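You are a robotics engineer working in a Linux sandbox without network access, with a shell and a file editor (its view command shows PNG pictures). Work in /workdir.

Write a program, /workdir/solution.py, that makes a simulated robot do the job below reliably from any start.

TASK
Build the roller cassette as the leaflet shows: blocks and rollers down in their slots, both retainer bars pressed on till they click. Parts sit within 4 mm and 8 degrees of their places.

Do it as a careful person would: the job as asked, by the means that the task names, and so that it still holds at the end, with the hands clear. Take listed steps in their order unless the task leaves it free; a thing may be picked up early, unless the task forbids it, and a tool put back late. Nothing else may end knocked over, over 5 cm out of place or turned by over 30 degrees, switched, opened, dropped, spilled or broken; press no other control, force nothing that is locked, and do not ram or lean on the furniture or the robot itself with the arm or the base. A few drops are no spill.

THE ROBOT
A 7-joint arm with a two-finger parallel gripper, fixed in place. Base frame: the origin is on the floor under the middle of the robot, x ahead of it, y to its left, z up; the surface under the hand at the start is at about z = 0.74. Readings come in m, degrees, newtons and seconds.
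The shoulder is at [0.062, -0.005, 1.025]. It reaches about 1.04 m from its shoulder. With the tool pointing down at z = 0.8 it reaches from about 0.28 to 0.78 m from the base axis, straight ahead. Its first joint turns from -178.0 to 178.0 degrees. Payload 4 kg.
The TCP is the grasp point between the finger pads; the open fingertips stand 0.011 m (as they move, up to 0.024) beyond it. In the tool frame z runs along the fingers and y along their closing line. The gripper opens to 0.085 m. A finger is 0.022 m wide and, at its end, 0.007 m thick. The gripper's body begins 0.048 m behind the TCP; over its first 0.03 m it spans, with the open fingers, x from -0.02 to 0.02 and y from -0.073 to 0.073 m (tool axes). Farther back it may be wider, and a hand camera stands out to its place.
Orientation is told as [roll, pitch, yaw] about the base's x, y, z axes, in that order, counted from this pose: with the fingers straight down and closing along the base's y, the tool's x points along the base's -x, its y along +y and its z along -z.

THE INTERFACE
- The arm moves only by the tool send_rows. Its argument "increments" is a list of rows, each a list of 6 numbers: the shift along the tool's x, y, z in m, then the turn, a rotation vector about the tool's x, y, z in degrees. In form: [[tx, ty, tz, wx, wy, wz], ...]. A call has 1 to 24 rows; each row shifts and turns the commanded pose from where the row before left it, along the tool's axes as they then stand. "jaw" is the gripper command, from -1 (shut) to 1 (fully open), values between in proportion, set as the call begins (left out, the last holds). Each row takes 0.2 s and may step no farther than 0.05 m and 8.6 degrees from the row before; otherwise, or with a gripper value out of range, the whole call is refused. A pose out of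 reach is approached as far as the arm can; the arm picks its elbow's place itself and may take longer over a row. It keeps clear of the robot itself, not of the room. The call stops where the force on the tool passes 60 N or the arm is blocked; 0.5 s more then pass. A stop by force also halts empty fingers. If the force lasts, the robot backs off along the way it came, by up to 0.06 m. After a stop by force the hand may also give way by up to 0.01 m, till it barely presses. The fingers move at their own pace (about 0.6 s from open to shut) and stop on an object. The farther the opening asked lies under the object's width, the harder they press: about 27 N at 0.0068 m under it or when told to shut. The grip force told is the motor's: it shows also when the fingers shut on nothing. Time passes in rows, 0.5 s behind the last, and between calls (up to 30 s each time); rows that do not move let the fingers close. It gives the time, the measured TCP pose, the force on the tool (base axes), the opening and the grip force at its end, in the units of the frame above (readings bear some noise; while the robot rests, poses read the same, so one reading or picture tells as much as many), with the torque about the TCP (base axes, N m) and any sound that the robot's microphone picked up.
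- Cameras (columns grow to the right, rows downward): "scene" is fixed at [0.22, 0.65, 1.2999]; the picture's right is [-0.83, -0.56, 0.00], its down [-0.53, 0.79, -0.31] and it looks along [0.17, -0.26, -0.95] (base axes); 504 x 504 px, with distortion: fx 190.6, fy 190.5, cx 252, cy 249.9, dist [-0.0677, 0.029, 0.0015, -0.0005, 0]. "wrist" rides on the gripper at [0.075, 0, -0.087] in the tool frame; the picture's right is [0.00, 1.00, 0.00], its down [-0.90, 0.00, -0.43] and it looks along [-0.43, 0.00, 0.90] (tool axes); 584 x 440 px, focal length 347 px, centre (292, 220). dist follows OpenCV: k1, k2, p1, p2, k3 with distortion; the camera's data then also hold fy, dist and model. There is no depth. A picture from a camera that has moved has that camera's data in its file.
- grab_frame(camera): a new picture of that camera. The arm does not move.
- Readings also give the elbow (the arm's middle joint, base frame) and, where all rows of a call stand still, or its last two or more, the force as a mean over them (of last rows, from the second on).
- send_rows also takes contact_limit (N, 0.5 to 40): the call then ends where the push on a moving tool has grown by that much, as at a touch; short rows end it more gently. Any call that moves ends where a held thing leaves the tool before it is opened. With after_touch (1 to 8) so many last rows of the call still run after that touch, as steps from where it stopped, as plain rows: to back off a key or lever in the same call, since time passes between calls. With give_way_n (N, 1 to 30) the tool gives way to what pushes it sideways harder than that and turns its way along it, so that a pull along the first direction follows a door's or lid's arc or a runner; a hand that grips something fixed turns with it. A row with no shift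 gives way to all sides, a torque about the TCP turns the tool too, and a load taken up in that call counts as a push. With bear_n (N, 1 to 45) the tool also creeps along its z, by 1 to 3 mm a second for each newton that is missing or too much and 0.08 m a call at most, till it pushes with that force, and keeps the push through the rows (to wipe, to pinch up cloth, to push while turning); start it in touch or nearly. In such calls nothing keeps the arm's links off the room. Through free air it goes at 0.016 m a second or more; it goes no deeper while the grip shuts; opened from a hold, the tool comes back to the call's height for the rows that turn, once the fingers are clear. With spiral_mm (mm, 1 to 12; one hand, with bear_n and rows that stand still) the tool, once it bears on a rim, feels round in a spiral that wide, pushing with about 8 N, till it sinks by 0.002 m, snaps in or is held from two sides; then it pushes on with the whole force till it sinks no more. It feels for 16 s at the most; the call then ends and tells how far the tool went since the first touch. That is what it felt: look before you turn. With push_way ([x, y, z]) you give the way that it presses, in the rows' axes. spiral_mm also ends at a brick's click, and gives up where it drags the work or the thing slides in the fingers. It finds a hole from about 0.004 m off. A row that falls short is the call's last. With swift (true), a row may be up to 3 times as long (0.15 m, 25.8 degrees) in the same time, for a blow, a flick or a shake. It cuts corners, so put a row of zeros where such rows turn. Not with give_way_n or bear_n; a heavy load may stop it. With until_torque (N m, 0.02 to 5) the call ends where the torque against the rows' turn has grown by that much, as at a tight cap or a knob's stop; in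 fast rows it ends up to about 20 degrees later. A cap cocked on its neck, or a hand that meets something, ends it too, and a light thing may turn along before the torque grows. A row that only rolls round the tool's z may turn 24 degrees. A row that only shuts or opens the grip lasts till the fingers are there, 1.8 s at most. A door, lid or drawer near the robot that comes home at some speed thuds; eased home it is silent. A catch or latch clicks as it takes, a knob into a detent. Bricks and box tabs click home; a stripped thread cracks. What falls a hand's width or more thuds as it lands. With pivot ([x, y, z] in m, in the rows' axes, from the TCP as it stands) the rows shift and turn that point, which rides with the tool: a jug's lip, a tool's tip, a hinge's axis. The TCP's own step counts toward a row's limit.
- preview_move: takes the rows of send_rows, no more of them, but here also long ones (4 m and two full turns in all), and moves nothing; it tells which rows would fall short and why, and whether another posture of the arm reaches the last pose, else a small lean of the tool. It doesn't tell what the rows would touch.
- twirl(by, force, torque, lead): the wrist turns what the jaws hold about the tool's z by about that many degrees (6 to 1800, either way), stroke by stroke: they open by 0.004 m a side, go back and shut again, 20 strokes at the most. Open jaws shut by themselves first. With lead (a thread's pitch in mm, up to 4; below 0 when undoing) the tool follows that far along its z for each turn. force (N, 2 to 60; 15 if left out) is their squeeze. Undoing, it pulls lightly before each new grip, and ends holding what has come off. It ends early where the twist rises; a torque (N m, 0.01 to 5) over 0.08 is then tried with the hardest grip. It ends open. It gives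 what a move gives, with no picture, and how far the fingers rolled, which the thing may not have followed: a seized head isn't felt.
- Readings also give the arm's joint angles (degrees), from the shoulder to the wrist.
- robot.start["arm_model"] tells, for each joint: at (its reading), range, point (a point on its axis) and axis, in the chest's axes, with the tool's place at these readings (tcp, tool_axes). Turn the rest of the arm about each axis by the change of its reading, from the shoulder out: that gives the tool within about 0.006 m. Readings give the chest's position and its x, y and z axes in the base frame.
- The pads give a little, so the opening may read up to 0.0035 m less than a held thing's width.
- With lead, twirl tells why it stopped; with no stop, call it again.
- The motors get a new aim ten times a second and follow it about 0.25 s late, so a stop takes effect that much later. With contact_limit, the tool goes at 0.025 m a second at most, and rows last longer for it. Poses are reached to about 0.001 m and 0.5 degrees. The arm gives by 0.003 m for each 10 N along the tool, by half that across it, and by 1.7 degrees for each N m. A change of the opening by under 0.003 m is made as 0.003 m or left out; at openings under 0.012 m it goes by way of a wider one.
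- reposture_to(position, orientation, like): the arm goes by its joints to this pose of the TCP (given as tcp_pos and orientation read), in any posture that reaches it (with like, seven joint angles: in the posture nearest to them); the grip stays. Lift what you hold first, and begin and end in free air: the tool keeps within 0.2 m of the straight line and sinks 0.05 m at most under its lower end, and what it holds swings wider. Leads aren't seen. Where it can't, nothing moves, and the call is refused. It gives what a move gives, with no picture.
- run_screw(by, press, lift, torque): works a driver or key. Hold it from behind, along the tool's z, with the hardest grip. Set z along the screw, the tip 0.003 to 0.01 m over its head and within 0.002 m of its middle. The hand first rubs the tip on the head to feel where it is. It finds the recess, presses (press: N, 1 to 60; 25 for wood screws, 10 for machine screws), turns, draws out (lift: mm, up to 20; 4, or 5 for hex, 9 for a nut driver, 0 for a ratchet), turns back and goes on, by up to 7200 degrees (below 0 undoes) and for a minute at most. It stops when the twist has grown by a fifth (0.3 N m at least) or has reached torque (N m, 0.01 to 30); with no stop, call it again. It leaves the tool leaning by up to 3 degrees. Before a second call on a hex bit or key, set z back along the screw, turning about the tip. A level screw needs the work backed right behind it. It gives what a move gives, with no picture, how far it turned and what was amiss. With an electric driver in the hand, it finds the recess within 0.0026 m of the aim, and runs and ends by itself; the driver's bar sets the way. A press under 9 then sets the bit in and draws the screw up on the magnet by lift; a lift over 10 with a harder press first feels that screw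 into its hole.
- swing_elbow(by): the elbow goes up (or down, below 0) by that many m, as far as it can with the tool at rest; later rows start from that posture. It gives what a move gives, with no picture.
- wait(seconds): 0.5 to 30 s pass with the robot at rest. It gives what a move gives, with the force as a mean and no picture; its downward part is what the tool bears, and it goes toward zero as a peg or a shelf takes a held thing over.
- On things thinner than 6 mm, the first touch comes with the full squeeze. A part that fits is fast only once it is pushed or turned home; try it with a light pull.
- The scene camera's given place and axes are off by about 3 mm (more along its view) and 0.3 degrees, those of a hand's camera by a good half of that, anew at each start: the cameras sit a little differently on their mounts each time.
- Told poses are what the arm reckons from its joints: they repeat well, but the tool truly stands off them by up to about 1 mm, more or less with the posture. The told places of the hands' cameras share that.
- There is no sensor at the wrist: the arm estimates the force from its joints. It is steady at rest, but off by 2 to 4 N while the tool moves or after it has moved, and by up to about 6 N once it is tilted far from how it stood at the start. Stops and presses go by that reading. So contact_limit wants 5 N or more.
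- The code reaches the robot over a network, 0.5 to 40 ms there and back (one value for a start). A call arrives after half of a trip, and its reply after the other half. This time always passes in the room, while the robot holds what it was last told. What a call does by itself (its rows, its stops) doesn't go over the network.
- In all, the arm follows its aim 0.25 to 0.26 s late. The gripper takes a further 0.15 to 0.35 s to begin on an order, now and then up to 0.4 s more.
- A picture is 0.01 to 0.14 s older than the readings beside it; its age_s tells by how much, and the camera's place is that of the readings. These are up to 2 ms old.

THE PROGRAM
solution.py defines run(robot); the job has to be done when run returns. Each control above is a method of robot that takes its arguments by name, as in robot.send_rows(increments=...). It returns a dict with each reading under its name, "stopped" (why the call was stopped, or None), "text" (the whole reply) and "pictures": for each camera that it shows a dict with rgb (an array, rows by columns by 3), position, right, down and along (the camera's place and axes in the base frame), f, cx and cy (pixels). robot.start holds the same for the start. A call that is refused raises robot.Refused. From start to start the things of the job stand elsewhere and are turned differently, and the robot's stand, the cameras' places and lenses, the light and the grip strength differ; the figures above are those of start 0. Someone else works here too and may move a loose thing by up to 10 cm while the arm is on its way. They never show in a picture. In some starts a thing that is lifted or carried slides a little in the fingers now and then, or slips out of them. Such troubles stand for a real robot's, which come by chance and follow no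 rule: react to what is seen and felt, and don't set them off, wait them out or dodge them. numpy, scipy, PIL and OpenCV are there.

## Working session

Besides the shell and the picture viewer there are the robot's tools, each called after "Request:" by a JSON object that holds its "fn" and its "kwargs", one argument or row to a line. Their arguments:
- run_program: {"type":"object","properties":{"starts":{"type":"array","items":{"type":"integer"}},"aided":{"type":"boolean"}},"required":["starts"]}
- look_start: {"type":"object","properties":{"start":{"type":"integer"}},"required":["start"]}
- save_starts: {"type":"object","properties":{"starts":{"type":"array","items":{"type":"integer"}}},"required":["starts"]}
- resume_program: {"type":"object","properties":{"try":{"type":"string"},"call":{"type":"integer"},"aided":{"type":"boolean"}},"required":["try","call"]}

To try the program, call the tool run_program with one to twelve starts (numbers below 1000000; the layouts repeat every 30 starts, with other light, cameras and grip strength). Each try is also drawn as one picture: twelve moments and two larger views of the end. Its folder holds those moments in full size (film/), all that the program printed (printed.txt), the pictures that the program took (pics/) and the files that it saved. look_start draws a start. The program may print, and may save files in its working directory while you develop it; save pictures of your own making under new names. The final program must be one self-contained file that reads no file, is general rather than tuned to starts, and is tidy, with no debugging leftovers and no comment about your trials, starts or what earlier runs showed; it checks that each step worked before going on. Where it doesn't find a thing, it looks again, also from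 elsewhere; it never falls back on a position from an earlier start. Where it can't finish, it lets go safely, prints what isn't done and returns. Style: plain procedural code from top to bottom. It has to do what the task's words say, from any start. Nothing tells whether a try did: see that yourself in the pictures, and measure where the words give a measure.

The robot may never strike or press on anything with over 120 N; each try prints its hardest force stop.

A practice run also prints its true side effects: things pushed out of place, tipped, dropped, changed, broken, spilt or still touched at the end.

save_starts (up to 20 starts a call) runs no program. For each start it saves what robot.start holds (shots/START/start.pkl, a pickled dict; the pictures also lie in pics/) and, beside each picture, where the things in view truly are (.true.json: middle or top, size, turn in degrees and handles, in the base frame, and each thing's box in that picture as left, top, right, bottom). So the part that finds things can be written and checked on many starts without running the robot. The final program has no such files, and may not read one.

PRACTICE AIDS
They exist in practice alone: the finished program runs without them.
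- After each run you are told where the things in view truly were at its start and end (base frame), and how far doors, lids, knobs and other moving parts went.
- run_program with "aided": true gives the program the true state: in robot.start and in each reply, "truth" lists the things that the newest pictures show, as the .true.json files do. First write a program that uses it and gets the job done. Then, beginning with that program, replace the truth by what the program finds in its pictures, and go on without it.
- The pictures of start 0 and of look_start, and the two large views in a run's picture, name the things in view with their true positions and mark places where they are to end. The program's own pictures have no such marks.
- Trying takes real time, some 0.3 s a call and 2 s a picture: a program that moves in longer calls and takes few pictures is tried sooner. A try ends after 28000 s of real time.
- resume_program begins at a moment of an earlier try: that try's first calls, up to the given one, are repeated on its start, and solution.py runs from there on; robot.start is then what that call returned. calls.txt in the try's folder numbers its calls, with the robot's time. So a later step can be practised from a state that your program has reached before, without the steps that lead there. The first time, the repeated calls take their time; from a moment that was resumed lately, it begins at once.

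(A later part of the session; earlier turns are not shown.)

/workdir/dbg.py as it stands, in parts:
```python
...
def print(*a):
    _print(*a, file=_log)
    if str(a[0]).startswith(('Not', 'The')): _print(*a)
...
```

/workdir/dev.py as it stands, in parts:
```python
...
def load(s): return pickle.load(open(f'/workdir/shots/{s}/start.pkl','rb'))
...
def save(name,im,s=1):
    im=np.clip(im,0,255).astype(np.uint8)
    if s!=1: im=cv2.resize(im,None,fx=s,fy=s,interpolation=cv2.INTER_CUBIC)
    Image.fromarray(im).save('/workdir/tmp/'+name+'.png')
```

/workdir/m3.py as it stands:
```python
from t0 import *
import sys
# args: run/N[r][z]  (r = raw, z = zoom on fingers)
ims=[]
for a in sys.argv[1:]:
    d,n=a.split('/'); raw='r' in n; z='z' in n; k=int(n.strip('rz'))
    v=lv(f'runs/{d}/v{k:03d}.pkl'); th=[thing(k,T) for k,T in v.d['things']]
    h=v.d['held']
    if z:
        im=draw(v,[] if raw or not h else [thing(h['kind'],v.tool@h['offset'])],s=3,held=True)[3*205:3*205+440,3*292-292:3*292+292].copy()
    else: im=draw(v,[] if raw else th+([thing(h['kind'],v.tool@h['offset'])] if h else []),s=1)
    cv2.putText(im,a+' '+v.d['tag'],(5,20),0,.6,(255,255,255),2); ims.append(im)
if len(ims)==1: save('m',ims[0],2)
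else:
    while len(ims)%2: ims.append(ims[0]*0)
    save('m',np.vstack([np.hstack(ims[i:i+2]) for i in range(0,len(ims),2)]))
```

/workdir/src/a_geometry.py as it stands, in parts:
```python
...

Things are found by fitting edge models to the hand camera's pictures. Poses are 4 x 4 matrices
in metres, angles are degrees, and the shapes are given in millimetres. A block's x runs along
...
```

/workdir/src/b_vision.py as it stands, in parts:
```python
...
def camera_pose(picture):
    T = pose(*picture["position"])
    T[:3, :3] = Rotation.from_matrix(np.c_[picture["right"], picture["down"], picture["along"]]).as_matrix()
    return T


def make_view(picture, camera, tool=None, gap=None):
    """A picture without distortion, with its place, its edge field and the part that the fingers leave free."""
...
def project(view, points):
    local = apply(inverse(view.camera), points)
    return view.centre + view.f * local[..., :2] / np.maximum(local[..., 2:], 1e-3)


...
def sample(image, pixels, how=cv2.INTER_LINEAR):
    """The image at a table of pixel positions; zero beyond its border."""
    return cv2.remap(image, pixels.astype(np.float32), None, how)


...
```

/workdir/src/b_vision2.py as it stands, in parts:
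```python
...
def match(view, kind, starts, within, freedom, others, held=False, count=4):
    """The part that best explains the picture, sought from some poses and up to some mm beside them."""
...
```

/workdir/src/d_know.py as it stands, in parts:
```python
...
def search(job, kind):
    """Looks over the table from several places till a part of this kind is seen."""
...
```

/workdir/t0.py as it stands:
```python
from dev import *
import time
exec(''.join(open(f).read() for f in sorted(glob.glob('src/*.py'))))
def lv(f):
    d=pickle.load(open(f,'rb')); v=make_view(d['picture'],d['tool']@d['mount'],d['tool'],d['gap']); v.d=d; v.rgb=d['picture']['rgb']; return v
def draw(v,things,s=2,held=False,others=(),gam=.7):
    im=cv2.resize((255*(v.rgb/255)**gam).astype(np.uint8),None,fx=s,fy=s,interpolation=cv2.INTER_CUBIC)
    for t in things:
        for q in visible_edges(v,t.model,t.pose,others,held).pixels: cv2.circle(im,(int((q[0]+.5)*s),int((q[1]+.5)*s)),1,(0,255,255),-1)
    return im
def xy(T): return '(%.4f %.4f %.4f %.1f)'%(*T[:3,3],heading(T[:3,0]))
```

View /workdir/tmp/m.png

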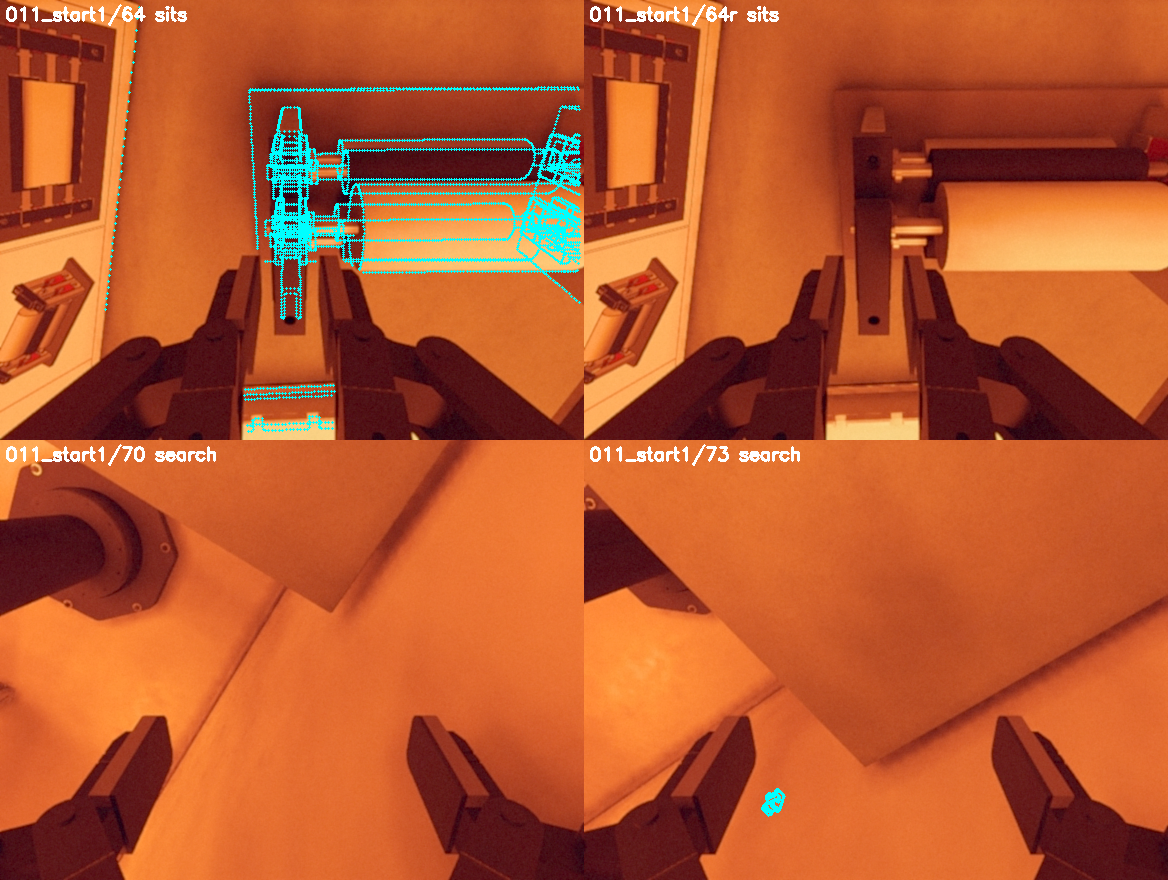

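```bash
cd /workdir; sed -n 195,345p runs/011_start3/log.txt | cut -c1-130
```

```text
    frame ok=1 q0.70 d[-0.3 0.1 -0.5 0.0 0.0 0.1]
    sits=1 tall block q0.40 d[-0.0 -0.3 1.0 0.0 0.0 0.1]
 take tall block (0.3979 0.1408 0.7384 y84.8) up1.0 r0.366 ax0 p0 r0 tw-28
  look v041 take t=448
    lower ok=1 t=455.3 miss[-0.1 -0.2 -0.1 0.0 -0.0 0.3] F[0.5 0.3 2.2] gap30.9  
    set_jaw ok=1 t=456.4 miss[0.0 -0.0 0.0 0.0 0.0 0.2] F[0.5 0.2 2.2] gap18.9  
 insert tall block (0.0850 0.0210 0.0280 y0.0) r0.613
  look v042 sight t=465
    hold tal q0.74 d[-0.3 0.0 -0.2] rot[0.1 0.0 0.4] ERR[-0.8 -0.1 1.7]
    frame ok=1 q0.62 d[0.2 -0.1 -0.6 0.0 0.0 -0.1]
  look v043 sight t=470
    hold tal q0.74 d[0.0 -0.0 -0.0] rot[0.1 -0.1 0.1] ERR[-0.2 -0.4 1.9]
    frame ok=1 q0.63 d[0.1 0.2 -0.6 0.0 0.0 -0.1]
    lower ok=0 t=479.2 miss[0.8 0.5 -5.1 -0.0 0.0 -0.0] F[0.5 -0.7 1.3] gap18.9 stopped in row 14: touch 
    lower ok=1 t=480.1 miss[0.2 -0.2 -5.0 0.2 0.1 0.0] F[-0.3 -1.3 7.8] gap18.9  
    lower ok=1 t=480.8 miss[0.1 0.0 -5.0 -0.0 -0.0 -0.0] F[-0.1 -1.3 7.9] gap18.9  
    lower ok=1 t=484.1 miss[-0.6 0.3 0.4 -0.2 -0.1 -0.0] F[-0.1 0.9 -2.1] gap18.9  
  look v044 sight t=487
    hold tal q0.74 d[-0.1 -0.0 0.1] rot[0.1 -0.0 0.0] ERR[-0.3 -0.6 1.6]
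    frame ok=1 q0.66 d[0.0 -0.2 -0.2 0.0 0.0 -0.0]
  look v045 sight t=493
    hold tal q0.75 d[-0.0 -0.0 0.0] rot[0.0 -0.0 0.0] ERR[-0.2 -0.4 1.6]
    frame ok=1 q0.63 d[0.0 -0.1 0.2 0.0 0.0 0.1]
    lower ok=0 t=500.9 miss[-0.0 0.3 -5.4 -0.0 0.0 -0.0] F[-0.8 -1.8 0.8] gap18.9 stopped in row 14: touch 
    lower ok=1 t=501.9 miss[0.1 -0.1 -5.3 0.1 0.1 0.1] F[-2.5 -4.2 8.1] gap18.9  
    lower ok=1 t=502.6 miss[0.1 0.0 -5.3 0.0 -0.0 0.0] F[-2.5 -4.2 8.0] gap18.9  
    lower ok=1 t=505.9 miss[0.4 -0.5 0.1 -0.0 -0.0 0.5] F[-0.7 -0.7 -1.5] gap18.9  
  look v046 sight t=509
    hold tal q0.75 d[-0.0 0.0 0.0] rot[0.0 -0.0 -0.1] ERR[-0.4 0.2 2.0]
    frame ok=1 q0.63 d[-0.0 0.3 0.1 0.0 0.0 -0.1]
  look v047 sight t=514
    hold tal q0.76 d[0.0 0.0 -0.0] rot[-0.0 -0.0 -0.0] ERR[-0.3 -0.6 2.3]
    frame ok=1 q0.65 d[0.0 -0.2 -0.0 0.0 0.0 0.1]
    lower ok=0 t=523.2 miss[1.1 -0.2 -5.1 -0.0 -0.0 -0.0] F[0.1 -1.0 2.1] gap18.9 stopped in row 14: touch 
    lower ok=1 t=524.1 miss[-0.0 0.1 -5.0 0.2 0.1 0.0] F[-1.1 -1.2 8.5] gap18.9  
    lower ok=1 t=524.8 miss[0.0 0.1 -5.0 0.2 0.1 0.0] F[-1.2 -0.9 8.2] gap18.9  
    lower ok=1 t=528.1 miss[-0.7 0.4 0.3 -0.2 -0.1 -0.0] F[0.8 -0.6 -1.4] gap18.9  
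 put_down
  look v048 put_down t=536
    hold tal q0.77 d[0.0 -0.1 -0.0] rot[0.0 0.0 0.2] ERR[-0.6 -0.2 2.1]
    lower ok=0 t=539.9 miss[-0.4 -0.4 -2.8 -0.2 -0.1 -0.1] F[-0.9 0.9 1.7] gap18.9 stopped in row 7: touch 
    release at [23.0 204.9 1.6 0.0 0.3 15.2]
    set_jaw ok=1 t=541.9 miss[0.0 0.0 0.0 0.1 0.0 0.0] F[-0.9 1.0 1.3] gap24.9  
 -> INSERT FAILED
 take tall block (0.2495 0.4138 0.7385 y109.8) up1.0 r0.455 ax0 p0 r0 tw-46
  look v049 take t=549
    lower ok=1 t=555.5 miss[-0.6 -0.4 0.1 -0.0 -0.1 -0.1] F[0.6 -1.1 1.3] gap30.9  
    set_jaw ok=1 t=556.8 miss[-0.0 0.1 0.1 -0.0 -0.1 -0.1] F[0.6 -1.0 1.2] gap18.9  
 insert tall block (0.0850 0.0210 0.0280 y0.0) r0.613
  look v050 sight t=564
    hold tal q0.76 d[-0.2 0.0 -0.1] rot[0.1 0.2 -0.0] ERR[-0.8 -0.7 2.5]
    frame ok=1 q0.59 d[0.0 0.2 0.5 0.0 0.0 -0.1]
  look v051 sight t=566
    hold tal q0.76 d[0.0 0.0 -0.0] rot[0.1 -0.1 0.0] ERR[-1.0 -0.3 1.5]
    frame ok=1 q0.67 d[-0.2 -0.2 -0.3 0.0 0.0 0.1]
    lower ok=1 t=575.0 miss[0.3 0.4 -5.0 0.2 0.1 0.0] F[-0.9 -1.2 7.5] gap18.9  
    lower ok=1 t=575.6 miss[-0.1 0.1 -5.0 0.2 0.2 0.0] F[-0.2 -1.2 6.8] gap18.9  
    lower ok=1 t=576.4 miss[-0.0 0.1 -5.0 0.1 0.1 0.0] F[-0.6 -1.9 7.0] gap18.9  
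    lower ok=1 t=579.7 miss[-0.6 0.5 -0.3 0.1 0.4 -0.0] F[-0.1 -0.1 -2.9] gap18.9  
  look v052 sight t=583
    hold tal q0.77 d[-0.0 0.0 0.0] rot[0.1 0.1 -0.1] ERR[-1.1 -0.4 1.8]
    frame ok=1 q0.59 d[-0.1 0.2 -0.0 0.0 0.0 -0.0]
  look v053 sight t=585
    hold tal q0.78 d[0.0 0.0 -0.0] rot[0.0 -0.1 -0.0] ERR[-0.5 0.3 2.0]
    frame ok=1 q0.66 d[0.2 -0.2 -0.3 0.0 0.0 0.0]
    lower ok=0 t=594.0 miss[0.1 -0.2 -5.5 -0.0 0.0 0.0] F[0.9 -1.0 1.0] gap18.9 stopped in row 14: touch 
    lower ok=1 t=594.9 miss[0.2 -0.5 -5.4 0.2 0.2 0.1] F[0.0 -2.3 9.9] gap18.9  
    lower ok=1 t=595.6 miss[0.1 -0.1 -5.2 0.0 0.1 -0.0] F[-1.8 -3.4 9.7] gap18.9  
    lower ok=1 t=598.9 miss[-0.7 0.3 0.5 -0.0 -0.0 0.0] F[-0.6 0.0 -2.9] gap18.9  
  look v054 sight t=602
    hold tal q0.78 d[-0.0 -0.0 0.0] rot[0.0 0.1 0.0] ERR[-0.9 -0.1 1.5]
    frame ok=1 q0.58 d[-0.2 0.0 0.4 0.0 0.0 -0.1]
  look v055 sight t=607
    hold tal q0.77 d[0.0 -0.0 -0.0] rot[0.0 -0.0 0.0] ERR[0.0 -0.6 1.6]
    frame ok=1 q0.63 d[0.2 -0.1 -0.4 0.0 0.0 0.1]
    lower ok=0 t=615.4 miss[-0.3 0.5 -5.5 0.0 0.0 -0.0] F[0.4 0.1 0.9] gap18.9 stopped in row 14: touch 
    lower ok=1 t=616.3 miss[0.0 -0.2 -5.4 -0.0 0.2 0.0] F[-0.2 -2.0 7.6] gap18.9  
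    lower ok=1 t=617.0 miss[0.0 -0.2 -5.4 0.1 0.0 -0.0] F[-0.8 -2.6 9.3] gap18.9  
    lower ok=1 t=620.3 miss[-1.2 -0.3 0.9 -0.1 -0.2 -0.0] F[-1.7 -0.2 -0.9] gap18.9  
 put_down
  look v056 put_down t=628
    hold tal q0.79 d[0.0 0.0 -0.1] rot[0.1 -0.3 -0.2] ERR[-0.2 0.2 2.0]
    lower ok=0 t=632.2 miss[-0.3 -0.4 -3.3 -0.2 0.1 0.0] F[-0.5 0.2 0.9] gap18.9 stopped in row 7: touch 
    release at [23.2 204.8 2.3 -0.1 0.2 14.9]
    set_jaw ok=1 t=634.2 miss[-0.0 0.0 0.0 -0.0 -0.0 0.0] F[-0.4 0.4 0.6] gap24.9  
 -> INSERT FAILED
 take tall block (0.2497 0.4139 0.7385 y109.5) up1.0 r0.455 ax0 p0 r0 tw-46
  look v057 take t=641
    lower ok=1 t=644.8 miss[-0.4 0.3 0.8 0.1 0.0 0.1] F[-1.0 0.0 0.8] gap30.9  
    set_jaw ok=1 t=645.9 miss[-0.1 -0.3 -0.9 0.1 0.0 0.1] F[-1.0 -0.7 1.0] gap18.9  
 insert tall block (0.0850 0.0210 0.0280 y0.0) r0.613
  look v058 sight t=653
    hold tal q0.76 d[-0.1 0.0 0.0] rot[0.1 -0.2 0.0] ERR[-1.0 -0.3 1.5]
    frame ok=1 q0.59 d[-0.1 0.3 0.7 0.0 0.0 -0.0]
  look v059 sight t=659
    hold tal q0.75 d[0.0 -0.0 0.0] rot[0.1 -0.1 0.1] ERR[-0.5 -0.6 1.8]
    frame ok=1 q0.68 d[0.2 -0.2 -0.6 0.0 0.0 0.1]
    lower ok=0 t=667.9 miss[0.6 -0.3 -5.2 -0.0 -0.1 -0.0] F[-0.6 0.0 2.6] gap18.9 stopped in row 14: touch 
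    lower ok=1 t=668.8 miss[0.1 0.0 -5.1 0.0 -0.0 0.0] F[-2.2 -2.3 10.0] gap18.9  
    lower ok=1 t=669.5 miss[0.1 0.0 -5.1 0.0 -0.0 0.0] F[-2.1 -2.3 9.9] gap18.9  
    lower ok=1 t=673.0 miss[0.0 -0.4 -0.2 -0.0 0.1 0.0] F[-0.9 -1.7 -1.3] gap18.9  
  look v060 sight t=676
    hold tal q0.74 d[-0.0 -0.0 0.0] rot[0.1 0.0 0.1] ERR[-1.0 -0.7 2.3]
    frame ok=1 q0.63 d[0.0 -0.1 0.0 0.0 0.0 -0.1]
  look v061 sight t=682
    hold tal q0.75 d[0.0 -0.0 0.0] rot[0.0 -0.0 0.0] ERR[-0.4 -0.2 1.5]
    frame ok=1 q0.64 d[-0.1 0.2 -0.2 0.0 0.0 -0.0]
    lower ok=0 t=690.6 miss[1.0 0.2 -5.3 -0.0 -0.0 -0.0] F[-0.8 -1.2 0.3] gap18.9 stopped in row 14: touch 
    lower ok=1 t=691.5 miss[0.1 0.0 -5.2 0.0 0.0 0.0] F[-2.4 -3.5 7.5] gap18.9  
    lower ok=1 t=692.2 miss[0.0 0.0 -5.2 0.0 0.0 0.0] F[-2.3 -3.6 7.6] gap18.9  
    lower ok=1 t=695.5 miss[-0.4 0.4 -0.0 0.1 0.0 0.0] F[0.6 0.0 -2.3] gap18.9  
  look v062 sight t=698
    hold tal q0.74 d[-0.0 -0.0 0.0] rot[0.0 0.0 0.0] ERR[-1.2 -0.6 1.6]
    frame ok=1 q0.59 d[0.1 0.0 0.6 0.0 0.0 0.0]
  look v063 sight t=704
    hold tal q0.74 d[0.0 0.0 -0.0] rot[-0.0 0.0 0.0] ERR[-0.9 -0.6 2.0]
    frame ok=1 q0.65 d[-0.1 -0.0 -0.4 0.0 0.0 0.0]
    lower ok=0 t=712.9 miss[0.2 0.7 -5.2 0.0 -0.0 0.0] F[-0.1 -0.5 1.6] gap18.9 stopped in row 14: touch 
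    lower ok=1 t=713.8 miss[0.0 0.0 -5.1 0.1 -0.0 0.1] F[-1.7 -2.8 9.0] gap18.9  
    lower ok=1 t=714.5 miss[0.1 0.0 -5.1 -0.0 -0.0 0.0] F[-1.6 -2.8 8.8] gap18.9  
    lower ok=1 t=717.8 miss[-1.0 -0.5 -0.2 -0.1 0.0 -0.1] F[-0.7 -0.7 -2.1] gap18.9  
 put_down
  look v064 put_down t=725
    hold tal q0.77 d[-0.1 -0.0 0.1] rot[0.1 0.4 0.1] ERR[-0.4 0.1 1.6]
    lower ok=0 t=729.5 miss[0.2 0.4 -3.1 0.1 -0.2 0.1] F[0.1 0.4 2.8] gap18.9 stopped in row 7: touch 
    release at [22.6 204.0 2.0 0.2 -0.1 15.1]
    set_jaw ok=1 t=731.5 miss[0.0 0.0 0.0 0.0 -0.0 0.0] F[0.1 0.7 2.4] gap24.9  
 -> INSERT FAILED
 take tall block (0.2503 0.4133 0.7385 y109.6) up1.0 r0.455 ax0 p0 r0 tw-46
  look v065 take t=738
    lower ok=1 t=744.9 miss[-0.3 -0.1 -0.1 -0.2 0.1 -0.0] F[0.9 -0.2 1.8] gap30.9  
    set_jaw ok=1 t=746.0 miss[-0.0 -0.0 0.1 -0.1 0.1 -0.0] F[1.0 -0.3 1.8] gap18.9  
 insert tall block (0.0850 0.0210 0.0280 y0.0) r0.613
  look v066 sight t=754
    hold tal q0.74 d[-0.2 0.0 0.1] rot[0.2 0.2 -0.1] ERR[-0.6 -0.8 1.6]
    frame ok=1 q0.62 d[0.1 0.2 0.6 0.0 0.0 -0.1]
  look v067 sight t=759
    hold tal q0.78 d[-0.1 0.0 0.1] rot[-0.0 -0.1 -0.0] ERR[-0.3 -0.1 1.9]
    frame ok=1 q0.64 d[-0.0 -0.3 -0.1 0.0 0.0 0.1]
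    lower ok=1 t=767.2 miss[0.5 0.5 -4.9 0.1 0.2 0.0] F[-1.3 -0.9 8.9] gap18.9  
    release at [84.5 20.8 29.9 0.1 0.1 -0.0]
    set_jaw ok=1 t=769.3 miss[-0.0 -0.0 0.0 0.1 0.1 -0.1] F[0.1 1.0 0.4] gap24.9  
 -> inserted
  look v068 sits t=772
    frame ok=1 q0.71 d[0.1 -0.1 -0.2 0.0 0.0 0.1]
    sits=1 tall block q0.43 d[-0.6 0.2 0.9 -0.0 0.0 -0.1]
 take rubber roller (0.1475 0.6204 0.7700 y-50.4) up1.0 r0.626 ax1 p0 r4 tw48
  look v069 take t=783
    lower ok=1 t=791.6 miss[0.4 0.3 -0.5 0.1 -0.1 -0.3] F[-0.4 1.3 0.1] gap36.0  
    set_jaw ok=1 t=792.7 miss[-0.4 -0.3 0.5 0.2 -0.1 -0.2] F[-0.3 -0.5 1.1] gap23.7  
 insert rubber roller (0.0000 -0.0210 0.0480 y180.0) r0.584
```

```bash
cd /workdir; cat > stat.py <<'E'
import re,sys,glob,collections,numpy as np
R=collections.defaultdict(list); S=collections.defaultdict(list); H=collections.defaultdict(list); F=collections.defaultdict(list)
for f in sorted(sum((glob.glob(f'runs/{a}*/log.txt') for a in sys.argv[1:]),[])):
    cur=None
    for l in open(f):
        m=re.match(r' insert (\w+ \w+) \((\S+) (\S+) (\S+) y',l)
        if m: cur=(m[1],np.array([float(m[i]) for i in (2,3,4)])*1e3)
        if 'put_down' in l: cur=None
        m=re.match(r' +release at \[(.*)\]',l)
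        if m and cur: R[cur[0]].append(np.array(m[1].split()[:3],float)-cur[1])
        m=re.match(r' +sits=\d (\w+ \w+) q(\S+) d\[(.*)\]',l)
        if m: S[m[1]].append([float(m[2])]+list(map(float,m[3].split())))
        m=re.match(r' +hold (\w+) q(\S+) d\[(.*?)\] rot\[(.*?)\]( ERR\[(.*)\])?',l)
        if m: H[m[1]].append([float(m[2])]+list(map(float,m[3].split()))+(list(map(float,m[6].split())) if m[6] else [0,0,0]))
        m=re.match(r' +frame ok=\d q(\S+) d\[(.*?)\]',l)
        if m and cur: F[cur[0]].append([float(m[1])]+list(map(float,m[2].split())))
np.set_printoptions(precision=2,suppress=True,linewidth=200)
for name,D in (('release',R),('sits',S),('hold',H),('frame',F)):
    print(name)
    for k,v in D.items(): v=np.array(v); print('  %-14s n%3d'%(k,len(v)),'min',v.min(0),'med',np.median(v,0),'max',v.max(0))
E
python stat.py 011; mv stat.py st.py; sed -n 186,212p runs/011_start9/log.txt | cut -c1-130; sed -n 272,296p runs/011_start9/log.txt | cut -c1-130
```

```text
release
  low block      n 32 min [-1.1 -1.  -0.6] med [ 0.  -0.2  0.9] max [0.6 1.  1.8]
  metal roller   n 16 min [-0.7 -1.3  0.1] med [ 0.35 -0.4   0.6 ] max [1.1 0.3 0.8]
  tall block     n 32 min [-0.7 -1.2 -0.1] med [-0.1 -0.2  1.2] max [0.4 1.  2. ]
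  rubber roller  n 15 min [-0.7 -1.   0.3] med [ 0.2 -0.4  0.7] max [1.1 0.3 1.5]
  adhesive roll  n  6 min [-0.8 -0.3  0.3] med [-0.4  -0.05  0.9 ] max [0.3 0.2 1.4]
  retainer bar   n 12 min [-0.2 -0.7 -2.3] med [ 0.1  -0.35  0.7 ] max [0.5 0.5 4.2]
sits
  low block      n 32 min [ 0.29 -0.9  -0.9  -0.2   0.   -0.   -0.3 ] med [ 0.46  0.1  -0.25  0.7   0.    0.    0.  ] max [ 0.63  0.8   0.3   1.3   0.   -0.    0.1 ]
  metal roller   n 16 min [ 0.56 -0.2  -0.7   0.1   0.   -0.1  -0.4 ] med [ 0.61  0.25 -0.2   0.45  0.   -0.05 -0.1 ] max [0.74 0.9  0.6  0.8  0.   0.1  0.2 ]
  tall block     n 32 min [ 0.32 -0.6  -0.7   0.5   0.   -0.1  -0.2 ] med [ 0.41  0.   -0.2   1.35  0.    0.    0.  ] max [0.5 0.5 0.7 2.2 0.  0.1 0.2]
  rubber roller  n 15 min [ 0.6 -0.7 -0.8  0.2 -0.  -0.1 -0.3] med [ 0.73 -0.1   0.    0.5   0.    0.    0.  ] max [ 0.77  1.3   0.7   0.9  -0.    0.2   0.1 ]
  adhesive roll  n  6 min [ 0.75 -0.5  -0.4   0.1  -0.   -0.4  -0.1 ] med [ 0.8  -0.25  0.05  0.3   0.   -0.3   0.1 ] max [ 0.83  0.4   0.2   0.7  -0.    0.2   0.1 ]
  retainer bar   n 12 min [-0.01 -1.   -1.2  -0.5  -0.4  -0.2  -0.3 ] med [ 0.79  0.05 -0.65  1.65 -0.1   0.   -0.1 ] max [0.81 2.2  0.7  4.4  0.2  0.   0.4 ]
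hold
  low            n 67 min [ 0.55 -0.6  -0.3  -1.   -0.9  -1.4  -0.  ] med [ 0.67  0.    0.    0.    0.3  -0.1   1.5 ] max [0.72 0.6  0.2  3.   1.6  0.9  2.5 ]
  met            n 32 min [ 0.54 -0.7  -0.1  -0.6  -0.5  -0.8  -0.5 ] med [0.64 0.   0.   0.   0.35 0.2  0.8 ] max [0.71 0.2  0.1  0.6  1.1  1.   1.6 ]
  tal            n111 min [ 0.53 -5.   -0.2  -0.8  -1.2  -1.1  -4.9 ] med [ 0.69  0.    0.    0.    0.1  -0.2   1.5 ] max [ 0.79  5.4   0.1  12.6   5.6   0.8   2.5 ]
  rub            n 30 min [ 0.66 -0.4  -0.2  -0.5  -0.8  -1.1  -0.1 ] med [0.73 0.   0.   0.   0.2  0.05 1.05] max [0.78 0.1  0.1  3.8  1.4  1.2  2.2 ]
  adh            n 12 min [ 0.68 -0.3  -0.   -0.8  -1.   -0.9   0.1 ] med [ 0.77  0.    0.   -0.2  -0.1  -0.2   0.9 ] max [ 0.8  0.3 -0.   0.   0.3  0.7  1.7]
  ret            n 24 min [ 0.52 -0.4  -0.2  -0.4  -0.8  -0.8   0.9 ] med [0.67 0.   0.   0.1  0.05 0.1  2.05] max [ 0.74  0.7   0.1  12.    1.3   0.8  13.8 ]
frame
  low block      n 98 min [ 0.52 -0.7  -1.8  -1.7   0.   -0.1  -0.4 ] med [ 0.66  0.    0.   -0.1   0.    0.    0.  ] max [0.79 1.5  2.   1.4  0.1  0.   0.5 ]
  metal roller   n 48 min [ 0.51 -0.4  -0.7  -0.4   0.    0.   -0.2 ] med [ 0.63  0.   -0.1   0.05  0.    0.    0.  ] max [0.73 0.4  0.5  1.6  0.   0.   0.1 ]
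  tall block     n136 min [ 0.41 -0.6  -1.   -1.7   0.    0.   -0.2 ] med [ 0.64  0.    0.   -0.1   0.    0.    0.  ] max [0.77 0.8  1.3  1.1  0.   0.   0.4 ]
  rubber roller  n 45 min [ 0.54 -0.5  -0.9  -0.7   0.    0.   -0.1 ] med [ 0.69  0.   -0.1   0.    0.    0.    0.  ] max [0.77 0.5  0.7  1.9  0.   0.   0.1 ]
  adhesive roll  n 18 min [ 0.53 -0.2  -0.4  -0.2   0.    0.   -0.1 ] med [0.69 0.05 0.   0.   0.   0.   0.  ] max [0.77 0.2  0.5  0.3  0.   0.   0.1 ]
  retainer bar   n 36 min [ 0.26 -3.3  -0.8  -1.9   0.    0.   -0.6 ] med [ 0.63  0.    0.   -0.1   0.    0.    0.  ] max [0.74 3.2  1.9  1.4  0.   0.   0.4 ]
  look v038 sight t=465
    hold tal q0.63 d[-0.0 0.0 0.0] rot[0.0 -0.1 -0.0] ERR[0.6 -0.4 1.3]
    frame ok=1 q0.65 d[0.1 -0.1 -0.0 0.0 0.0 -0.2]
  look v039 sight t=468
    hold tal q0.62 d[0.0 -0.0 -0.0] rot[-0.0 0.1 -0.0] ERR[0.3 -0.1 1.4]
    frame ok=1 q0.61 d[-0.3 0.4 -0.0 0.0 0.0 0.1]
    lower ok=0 t=474.6 miss[0.2 -0.6 -5.4 0.0 -0.0 0.0] F[-0.4 2.1 -1.0] gap18.9 stopped in row 14: touch 
    lower ok=1 t=475.5 miss[0.0 -0.0 -5.3 0.0 0.2 -0.0] F[-1.7 1.5 6.4] gap18.9  
    lower ok=1 t=476.2 miss[0.0 0.1 -5.3 -0.0 0.0 0.0] F[-1.9 1.6 6.4] gap18.9  
    lower ok=1 t=479.6 miss[-0.7 0.6 0.4 0.1 -0.2 0.0] F[-1.0 -1.5 -0.4] gap18.9  
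  look v040 sight t=482
    hold tal q0.63 d[-0.0 0.0 0.0] rot[-0.0 -0.1 0.0] ERR[0.4 0.0 1.0]
    frame ok=1 q0.65 d[0.0 -0.4 0.4 0.0 0.0 -0.1]
  look v041 sight t=488
    hold tal q0.63 d[0.0 0.0 -0.0] rot[-0.0 0.1 -0.0] ERR[0.1 0.0 1.3]
    frame ok=1 q0.62 d[0.1 0.3 -0.2 0.0 0.0 0.1]
    lower ok=0 t=496.8 miss[0.1 -0.3 -5.2 0.0 0.0 0.0] F[-1.5 -0.7 -0.6] gap18.9 stopped in row 14: touch 
    lower ok=1 t=497.7 miss[0.1 -0.1 -5.1 -0.2 0.1 0.1] F[-2.1 -2.8 7.1] gap18.9  
    lower ok=1 t=498.4 miss[0.0 -0.0 -5.1 -0.0 0.0 -0.0] F[-2.0 -2.8 7.2] gap18.9  
    lower ok=1 t=501.8 miss[-0.5 -0.1 0.3 0.2 -0.1 -0.1] F[-1.8 0.2 -0.1] gap18.9  
 put_down
  look v042 put_down t=509
    hold tal q0.67 d[-0.0 0.0 0.0] rot[0.1 -0.1 0.0] ERR[-0.1 0.6 0.9]
    NEW retainer bar (0.3190 0.1896 0.7385 y109.0) up1.0 q0.55
    lower ok=0 t=514.6 miss[0.0 0.2 -3.3 0.1 -0.0 -0.2] F[0.1 0.3 1.3] gap18.9 stopped in row 7: touch 
    release at [-116.9 198.5 1.3 0.0 -0.1 -14.6]
    set_jaw ok=1 t=517.0 miss[-0.1 -0.1 0.0 0.0 0.0 0.5] F[-0.1 0.3 0.8] gap24.8  
    lower ok=0 t=661.3 miss[0.1 0.8 -5.4 -0.0 0.1 -0.0] F[-0.3 1.7 0.6] gap18.9 stopped in row 14: touch 
    lower ok=1 t=662.2 miss[-0.1 0.0 -5.3 -0.0 0.2 -0.1] F[-1.3 0.6 9.0] gap18.9  
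    lower ok=1 t=663.0 miss[-0.0 -0.0 -5.3 -0.1 0.1 0.1] F[-0.4 0.5 9.4] gap18.9  
    lower ok=1 t=666.3 miss[-1.2 -0.2 0.3 0.1 -0.2 -0.0] F[-0.6 -0.5 -0.5] gap18.9  
  look v056 sight t=669
    hold tal q0.67 d[-0.0 0.1 0.0] rot[0.1 -0.0 -0.0] ERR[0.2 0.3 1.1]
    frame ok=1 q0.63 d[-0.2 0.4 0.4 0.0 0.0 0.1]
  look v057 sight t=675
    hold tal q0.67 d[0.0 -0.0 -0.0] rot[-0.0 0.0 -0.0] ERR[0.9 -0.5 1.2]
    frame ok=1 q0.64 d[0.4 -0.2 -0.4 0.0 0.0 0.0]
    lower ok=0 t=682.3 miss[0.2 0.2 -5.1 -0.2 0.3 -0.1] F[2.6 0.3 0.9] gap18.9 stopped in row 14: touch 
    lower ok=1 t=683.2 miss[0.0 0.1 -5.0 0.1 0.0 -0.0] F[1.3 -1.0 9.5] gap18.9  
    lower ok=1 t=684.0 miss[0.1 -0.0 -5.0 -0.0 -0.0 0.0] F[1.5 -0.7 9.2] gap18.9  
    lower ok=1 t=687.3 miss[-1.0 0.2 -0.2 0.2 -0.3 0.0] F[0.5 -2.1 -0.9] gap18.9  
  look v058 sight t=690
    hold tal q0.66 d[-0.0 -0.0 0.0] rot[-0.0 0.0 0.1] ERR[0.8 -0.3 1.4]
    frame ok=1 q0.64 d[-0.2 0.2 0.1 0.0 0.0 0.1]
  look v059 sight t=696
    hold tal q0.66 d[0.0 -0.0 0.0] rot[0.0 0.1 0.2] ERR[0.4 -0.8 1.2]
    frame ok=1 q0.64 d[0.1 0.1 -0.2 0.0 0.0 -0.1]
    lower ok=0 t=704.0 miss[0.7 -0.2 -5.3 0.0 -0.0 0.0] F[0.1 1.6 1.9] gap18.9 stopped in row 14: touch 
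    lower ok=1 t=704.9 miss[-0.1 0.0 -5.2 -0.0 0.2 0.0] F[-0.6 0.5 10.3] gap18.9  
    lower ok=1 t=705.7 miss[0.0 0.1 -5.2 0.0 0.0 -0.0] F[-0.9 0.5 10.1] gap18.9  
    lower ok=1 t=709.0 miss[-1.3 -0.0 0.0 0.0 -0.2 -0.0] F[0.2 0.1 -0.2] gap18.9  
 put_down
```

```bash
cd /workdir; sed -n 270,295p runs/011_start4/log.txt | cut -c1-160; echo; sed -n 100,112p runs/011_start7/log.txt | cut -c1-160;  sed -n 232,260p runs/011_start7/log.txt | cut -c1-160; echo; sed -n 296,312p runs/011_start11/log.txt | cut -c1-160
```

```text
  look v056 sits t=646
    frame ok=1 q0.64 d[0.3 0.0 -0.1 0.0 0.0 -0.0]
    sits=1 rubber roller q0.73 d[0.5 -0.0 0.5 -0.0 -0.1 -0.1]
 take adhesive roll (0.2107 0.7670 0.7697 y-38.6) up1.0 r0.782 ax1 p0 r12 tw62
  look v057 take t=655
    lower ok=1 t=661.7 miss[-0.6 -0.2 0.2 -0.1 0.4 0.1] F[-0.7 2.0 0.8] gap56.2  
    set_jaw ok=1 t=663.3 miss[-0.1 0.0 -0.1 -0.1 0.2 0.1] F[-0.5 2.0 0.2] gap43.7  
    move ok=0 t=665.6 miss[-0.0 1.1 -0.3 0.2 -0.2 -0.0] F[-1.7 1.4 0.4] gap30.8 stopped in row 4: the held thing left the tool; the commanded pose is now the me
 TAKE FAILED
  look v058 search t=671
  look v059 search t=680
  look v060 search t=689
  look v061 search t=708
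  look v062 search t=719
  look v063 search t=724
  look v064 search t=742
  look v065 search t=749
  look v066 search t=755
  look v067 search t=760
  look v068 search t=764
  look v069 search t=771
    NEW low block (-0.0490 0.3215 0.7479 y27.1) up0.0 q0.46
Not finished: no adhesive roll was found.

    set_jaw ok=1 t=235.4 miss[0.0 -0.0 -0.1 -0.0 -0.0 0.0] F[0.5 1.2 -2.0] gap24.9  
 -> inserted
  look v020 sits t=238
    frame ok=1 q0.53 d[-0.5 -0.0 -0.0 0.0 0.0 0.0]
    sits=1 low block q0.55 d[0.3 -0.7 0.4 0.0 0.0 -0.0]
 take metal roller (0.1512 0.6191 0.7696 y-33.0) up1.0 r0.626 ax1 p0 r12 tw65
  look v021 take t=260
 TAKE FAILED
 take metal roller (0.1478 0.6137 0.7690 y-34.4) up1.0 r0.620 ax1 p0 r0 tw64
  look v022 take t=270
    lower ok=1 t=279.3 miss[0.2 0.4 0.1 0.2 -0.1 -0.0] F[1.5 -0.8 0.5] gap36.1  
    set_jaw ok=1 t=280.4 miss[0.1 -0.7 -0.2 0.2 -0.1 -0.0] F[0.2 -2.6 0.7] gap23.5  
 insert metal roller (0.0000 -0.0210 0.0235 y180.0) r0.534
    set_jaw ok=1 t=570.9 miss[-0.0 0.0 0.0 0.0 -0.0 0.0] F[1.0 -1.7 1.0] gap29.7  
 -> inserted
  look v049 sits t=574
    frame ok=1 q0.62 d[0.3 0.5 -0.5 0.0 0.0 -0.1]
    sits=1 rubber roller q0.67 d[-0.1 -0.8 0.4 -0.0 0.1 0.1]
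 take rubber roller (0.1758 0.6550 0.7686 y-34.5) up1.0 r0.665 ax1 p0 r0 tw66
  look v050 take t=586
    lower ok=1 t=593.1 miss[-0.3 -0.4 -0.0 -0.3 -0.1 -0.1] F[1.9 -1.7 0.2] gap35.6  
    set_jaw ok=1 t=594.4 miss[0.9 0.3 0.2 -0.1 -0.1 -0.0] F[-0.1 -2.9 1.0] gap23.5  
 insert rubber roller (0.0000 0.0210 0.0480 y180.0) r0.493
    travel ok=0 t=599.2 miss[184.6 51.0 0.3 -0.1 0.1 1.9] F[0.5 -2.2 1.6] gap0.0 stopped in row 9: the held thing left the tool; the commanded pose is now the m
    move ok=1 t=600.1 miss[0.5 0.0 -0.2 -0.0 -0.1 -0.0] F[-0.2 -1.1 0.4] gap0.0  
 -> INSERT FAILED
  look v051 search t=604
  look v052 search t=616
  look v053 search t=628
  look v054 search t=642
  look v055 search t=652
  look v056 search t=657
    NEW retainer bar (0.7396 -0.0891 0.7565 y133.5) up-1.0 q0.65
  look v057 search t=692
  look v058 search t=702
  look v059 search t=712
  look v060 search t=723
  look v061 search t=728
  look v062 search t=739
Not finished: no rubber roller was found.

 take retainer bar (0.7201 0.2219 0.7387 y6.3) up1.0 r0.697 ax0 p0 r0 tw-102
  look v061 take t=681
    lower ok=1 t=690.6 miss[-0.3 -0.6 -0.3 0.1 -0.3 0.1] F[-1.4 -0.4 2.0] gap28.1  
    set_jaw ok=1 t=691.9 miss[0.0 -0.2 -0.5 0.1 -0.1 0.0] F[-1.6 -0.8 2.8] gap16.1  
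 insert retainer bar (0.0850 0.0000 0.0855 y0.0) r0.435
    travel ok=0 t=698.4 miss[122.2 61.4 2.0 -0.4 0.1 37.2] F[-0.5 -0.8 3.4] gap0.0 stopped in row 18: the held thing left the tool; the commanded pose is now th
    TEXT time_s: 698.4 | tcp_pos: [0.4149, 0.3397, 0.8958] | orientation: [0.4, 0.1, 155.1] | contact_force: [-0.5, -0.8, 3.4] | torque: [-0.06, -0.06, -0.08] |
    move ok=1 t=699.3 miss[-0.0 -0.1 -0.4 0.1 -0.1 -0.0] F[-0.5 -0.9 2.9] gap0.0  
 -> INSERT FAILED
  look v062 search t=707
    NEW retainer bar (0.4479 0.3239 0.7385 y56.2) up1.0 q0.74
 take retainer bar (0.4479 0.3239 0.7385 y56.2) up1.0 r0.505 ax0 p0 r0 tw-74
  look v063 take t=726
    lower ok=1 t=734.8 miss[0.1 0.0 0.2 -0.1 -0.2 0.2] F[-1.7 -1.0 3.3] gap28.3  
    set_jaw ok=1 t=735.9 miss[0.1 -0.1 -0.5 -0.1 -0.1 0.1] F[-0.7 -1.4 3.2] gap16.1  
 insert retainer bar (0.0850 0.0000 0.0855 y0.0) r0.435
  look v064 sight t=743
```

```bash
cd /workdir; ls shots; cat dev.py; cat > t10.py <<'E'
from t0 import *
import sys
ims=[]
for s in map(int,sys.argv[1:]):
    d=load(s); p=d['pictures']['scene']; v=make_view(p,camera_pose(p))
    xs=np.arange(1.3,-.4,-.005); ys=np.arange(1.2,-.8,-.005)
    Y,X=np.meshgrid(ys,xs); im=sample(v.image,project(v,np.dstack([X,Y,0*X+.74])))
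    im=(255*(im/max(np.percentile(im,99),1)).clip(0,1)**.8).astype(np.uint8).copy()
    P=lambda x,y:(int((1.2-y)/.005),int((1.3-x)/.005))
    cv2.circle(im,P(0,0),6,(0,255,0),2); cv2.circle(im,P(0.06,0),int(.56/.005),(0,255,0),1)
    cv2.putText(im,str(s),(5,20),0,.7,(255,255,255),2); ims.append(im)
save('m',np.vstack([np.hstack(ims[i:i+3]) for i in range(0,len(ims),3)]))
E
python t10.py 0 1 2 3 4 5 6 7 18
```

```text
0
1
10
11
12
13
14
15
16
17
18
19
2
20
21
22
23
24
25
26
27
28
29
3
4
5
6
7
8
9
import pickle, numpy as np, cv2, json, glob, os
from PIL import Image
def load(s): return pickle.load(open(f'/workdir/shots/{s}/start.pkl','rb'))
def truth(s): return json.load(open(f'/workdir/shots/{s}/pics/000_scene.true.json'))['things']
def loadpic(path):
    path=path.replace('.png','')
    d=json.load(open(path+'.json'))
    for k in ('position','right','down','along'): d[k]=np.array(d[k])
    d['rgb']=np.array(Image.open(path+'.png').convert('RGB'))
    return d
def KD(p):
    K=np.array([[p['f'],0,p['cx']],[0,p.get('fy',p['f']),p['cy']],[0,0,1.]])
    return K,np.array(p.get('dist',[0,0,0,0,0]),float)
def ray(p,uv):
    K,D=KD(p); n=cv2.undistortPoints(np.array(uv,float).reshape(-1,1,2),K,D).reshape(-1,2)
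    return n[:,:1]*p['right']+n[:,1:]*p['down']+p['along']
def onz(p,uv,z):
    r=ray(p,uv); return p['position']+r*((z-p['position'][2])/r[:,2:])
def proj(p,P):
    K,D=KD(p); P=np.array(P,float).reshape(-1,3)-p['position']
    C=np.stack([P@p['right'],P@p['down'],P@p['along']],1)
    return cv2.projectPoints(C,np.zeros(3),np.zeros(3),K,D)[0].reshape(-1,2)
def save(name,im,s=1):
    im=np.clip(im,0,255).astype(np.uint8)
    if s!=1: im=cv2.resize(im,None,fx=s,fy=s,interpolation=cv2.INTER_CUBIC)
    Image.fromarray(im).save('/workdir/tmp/'+name+'.png')
```

View /workdir/tmp/m.png

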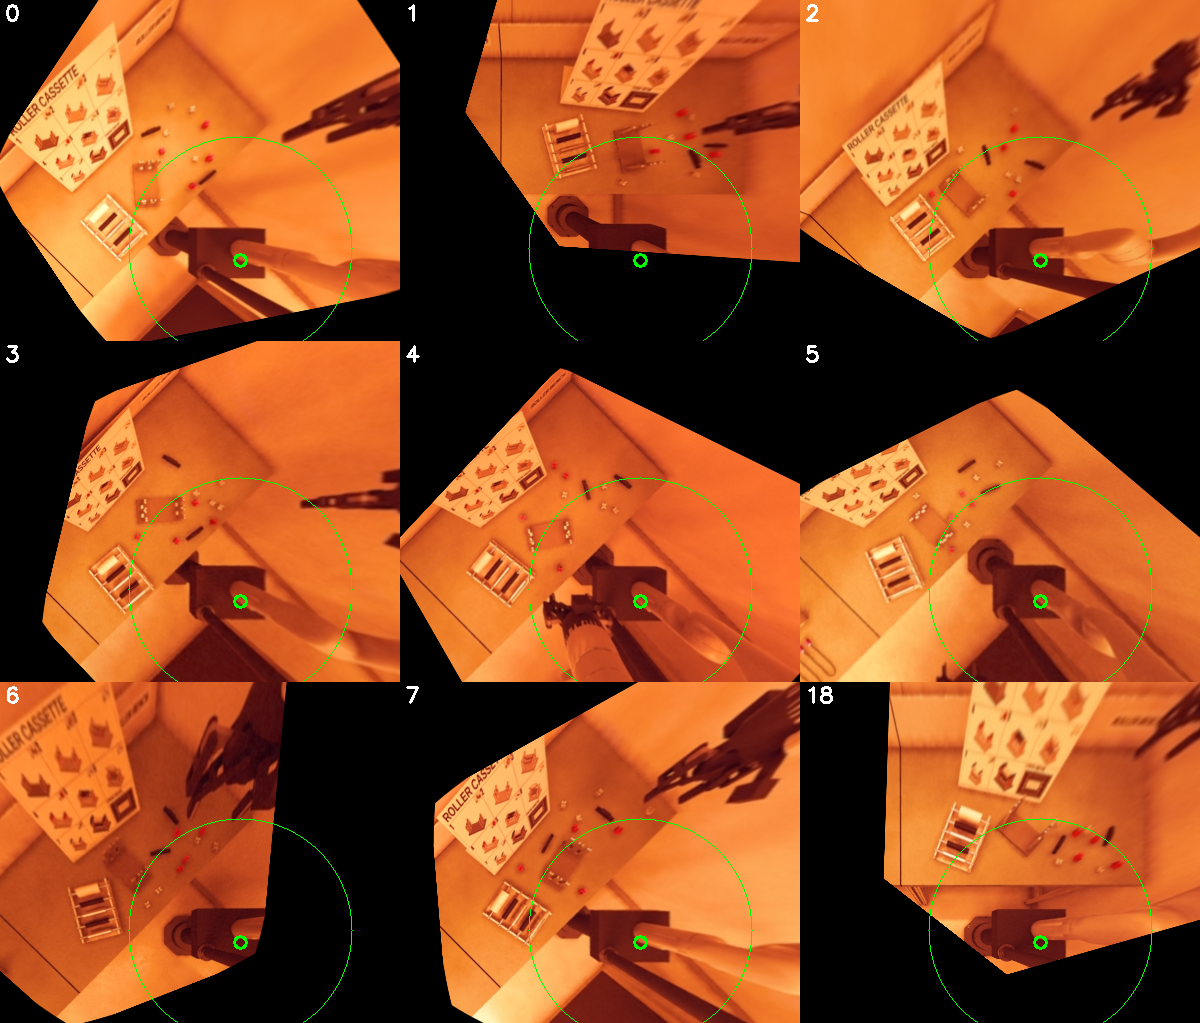

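```bash
cd /workdir; python - <<'E'
import re,glob
for f in sorted(glob.glob('runs/011*/log.txt')):
    L=open(f).read().split('\n')
    for i,l in enumerate(L):
        m=re.match(r' +hold (\w+) q(\S+) d\[(.*?)\] rot\[(.*?)\]( ERR\[(.*)\])?',l)
        if m and (max(abs(float(x)) for x in m[3].split())>1.5 or max(abs(float(x)) for x in m[6].split())>3 or max(abs(float(x)) for x in m[4].split())>3):
            print(f[5:-8],L[i-1].strip(),l.strip()); 
            for k in range(i+1,i+9):
                if re.search('hold|release|lower',L[k]): print('      ',L[k].strip()[:110])
E
```

```text
011_start3 look v086 sight t=999 hold ret q0.67 d[-0.4 -0.2 12.0] rot[-0.0 7.5 -0.2] ERR[-0.4 -0.7 13.5]
       hold ret q0.65 d[0.1 -0.1 0.0] rot[0.1 0.0 -0.2] ERR[-0.7 -0.4 13.8]
       lower ok=1 t=1010.5 miss[-0.1 -0.3 -0.7 0.0 -0.1 -0.0] F[-0.8 1.1 0.4] gap15.9
       release at [85.3 -0.7 83.2 0.3 0.1 0.2]
011_start3 look v087 sight t=1004 hold ret q0.65 d[0.1 -0.1 0.0] rot[0.1 0.0 -0.2] ERR[-0.7 -0.4 13.8]
       lower ok=1 t=1010.5 miss[-0.1 -0.3 -0.7 0.0 -0.1 -0.0] F[-0.8 1.1 0.4] gap15.9
       release at [85.3 -0.7 83.2 0.3 0.1 0.2]
011_start4 look v038 sight t=429 hold tal q0.53 d[5.4 -0.1 12.6] rot[0.0 0.5 0.2] ERR[5.6 -0.0 -4.9]
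       hold tal q0.69 d[-5.0 -0.0 5.6] rot[0.0 -5.9 0.0] ERR[1.2 -0.3 0.4]
       lower ok=1 t=442.0 miss[0.6 0.2 -4.5 0.0 -0.0 -0.0] F[0.0 -0.5 7.3] gap18.7
       release at [85.0 -21.1 29.5 -0.2 -0.1 0.1]
011_start4 look v039 sight t=434 hold tal q0.69 d[-5.0 -0.0 5.6] rot[0.0 -5.9 0.0] ERR[1.2 -0.3 0.4]
       lower ok=1 t=442.0 miss[0.6 0.2 -4.5 0.0 -0.0 -0.0] F[0.0 -0.5 7.3] gap18.7
       release at [85.0 -21.1 29.5 -0.2 -0.1 0.1]
011_start4 look v054 sight t=626 hold rub q0.76 d[0.0 -0.0 3.8] rot[-0.0 0.8 -0.1] ERR[1.4 0.7 0.4]
       hold rub q0.76 d[-0.0 0.0 0.1] rot[-0.0 -0.0 -0.0] ERR[0.3 0.7 0.9]
       lower ok=1 t=635.9 miss[0.1 -0.8 0.9 -0.1 0.1 0.2] F[-0.7 0.6 -2.3] gap23.8
       lower ok=1 t=640.9 miss[0.2 0.4 -3.8 -0.1 0.3 -0.1] F[-0.3 0.4 4.9] gap23.8
       release at [0.0 20.3 48.8 -0.8 0.4 179.9]
011_start7 look v018 sight t=219 hold low q0.60 d[-0.1 -0.1 3.0] rot[0.1 0.1 -0.0] ERR[0.3 0.8 2.3]
       hold low q0.68 d[-0.0 0.0 0.0] rot[-0.1 0.1 0.0] ERR[0.2 -0.2 1.6]
       lower ok=1 t=232.6 miss[-0.3 -0.4 -2.9 0.0 -0.0 0.0] F[-0.3 0.3 2.1] gap18.7
       release at [85.2 20.9 13.4 -0.0 0.1 -0.0]
```

```bash
cd /workdir; python m3.py 011_start3/86z 011_start3/86rz 011_start4/38z 011_start4/39rz
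```

```text
(no output)
```

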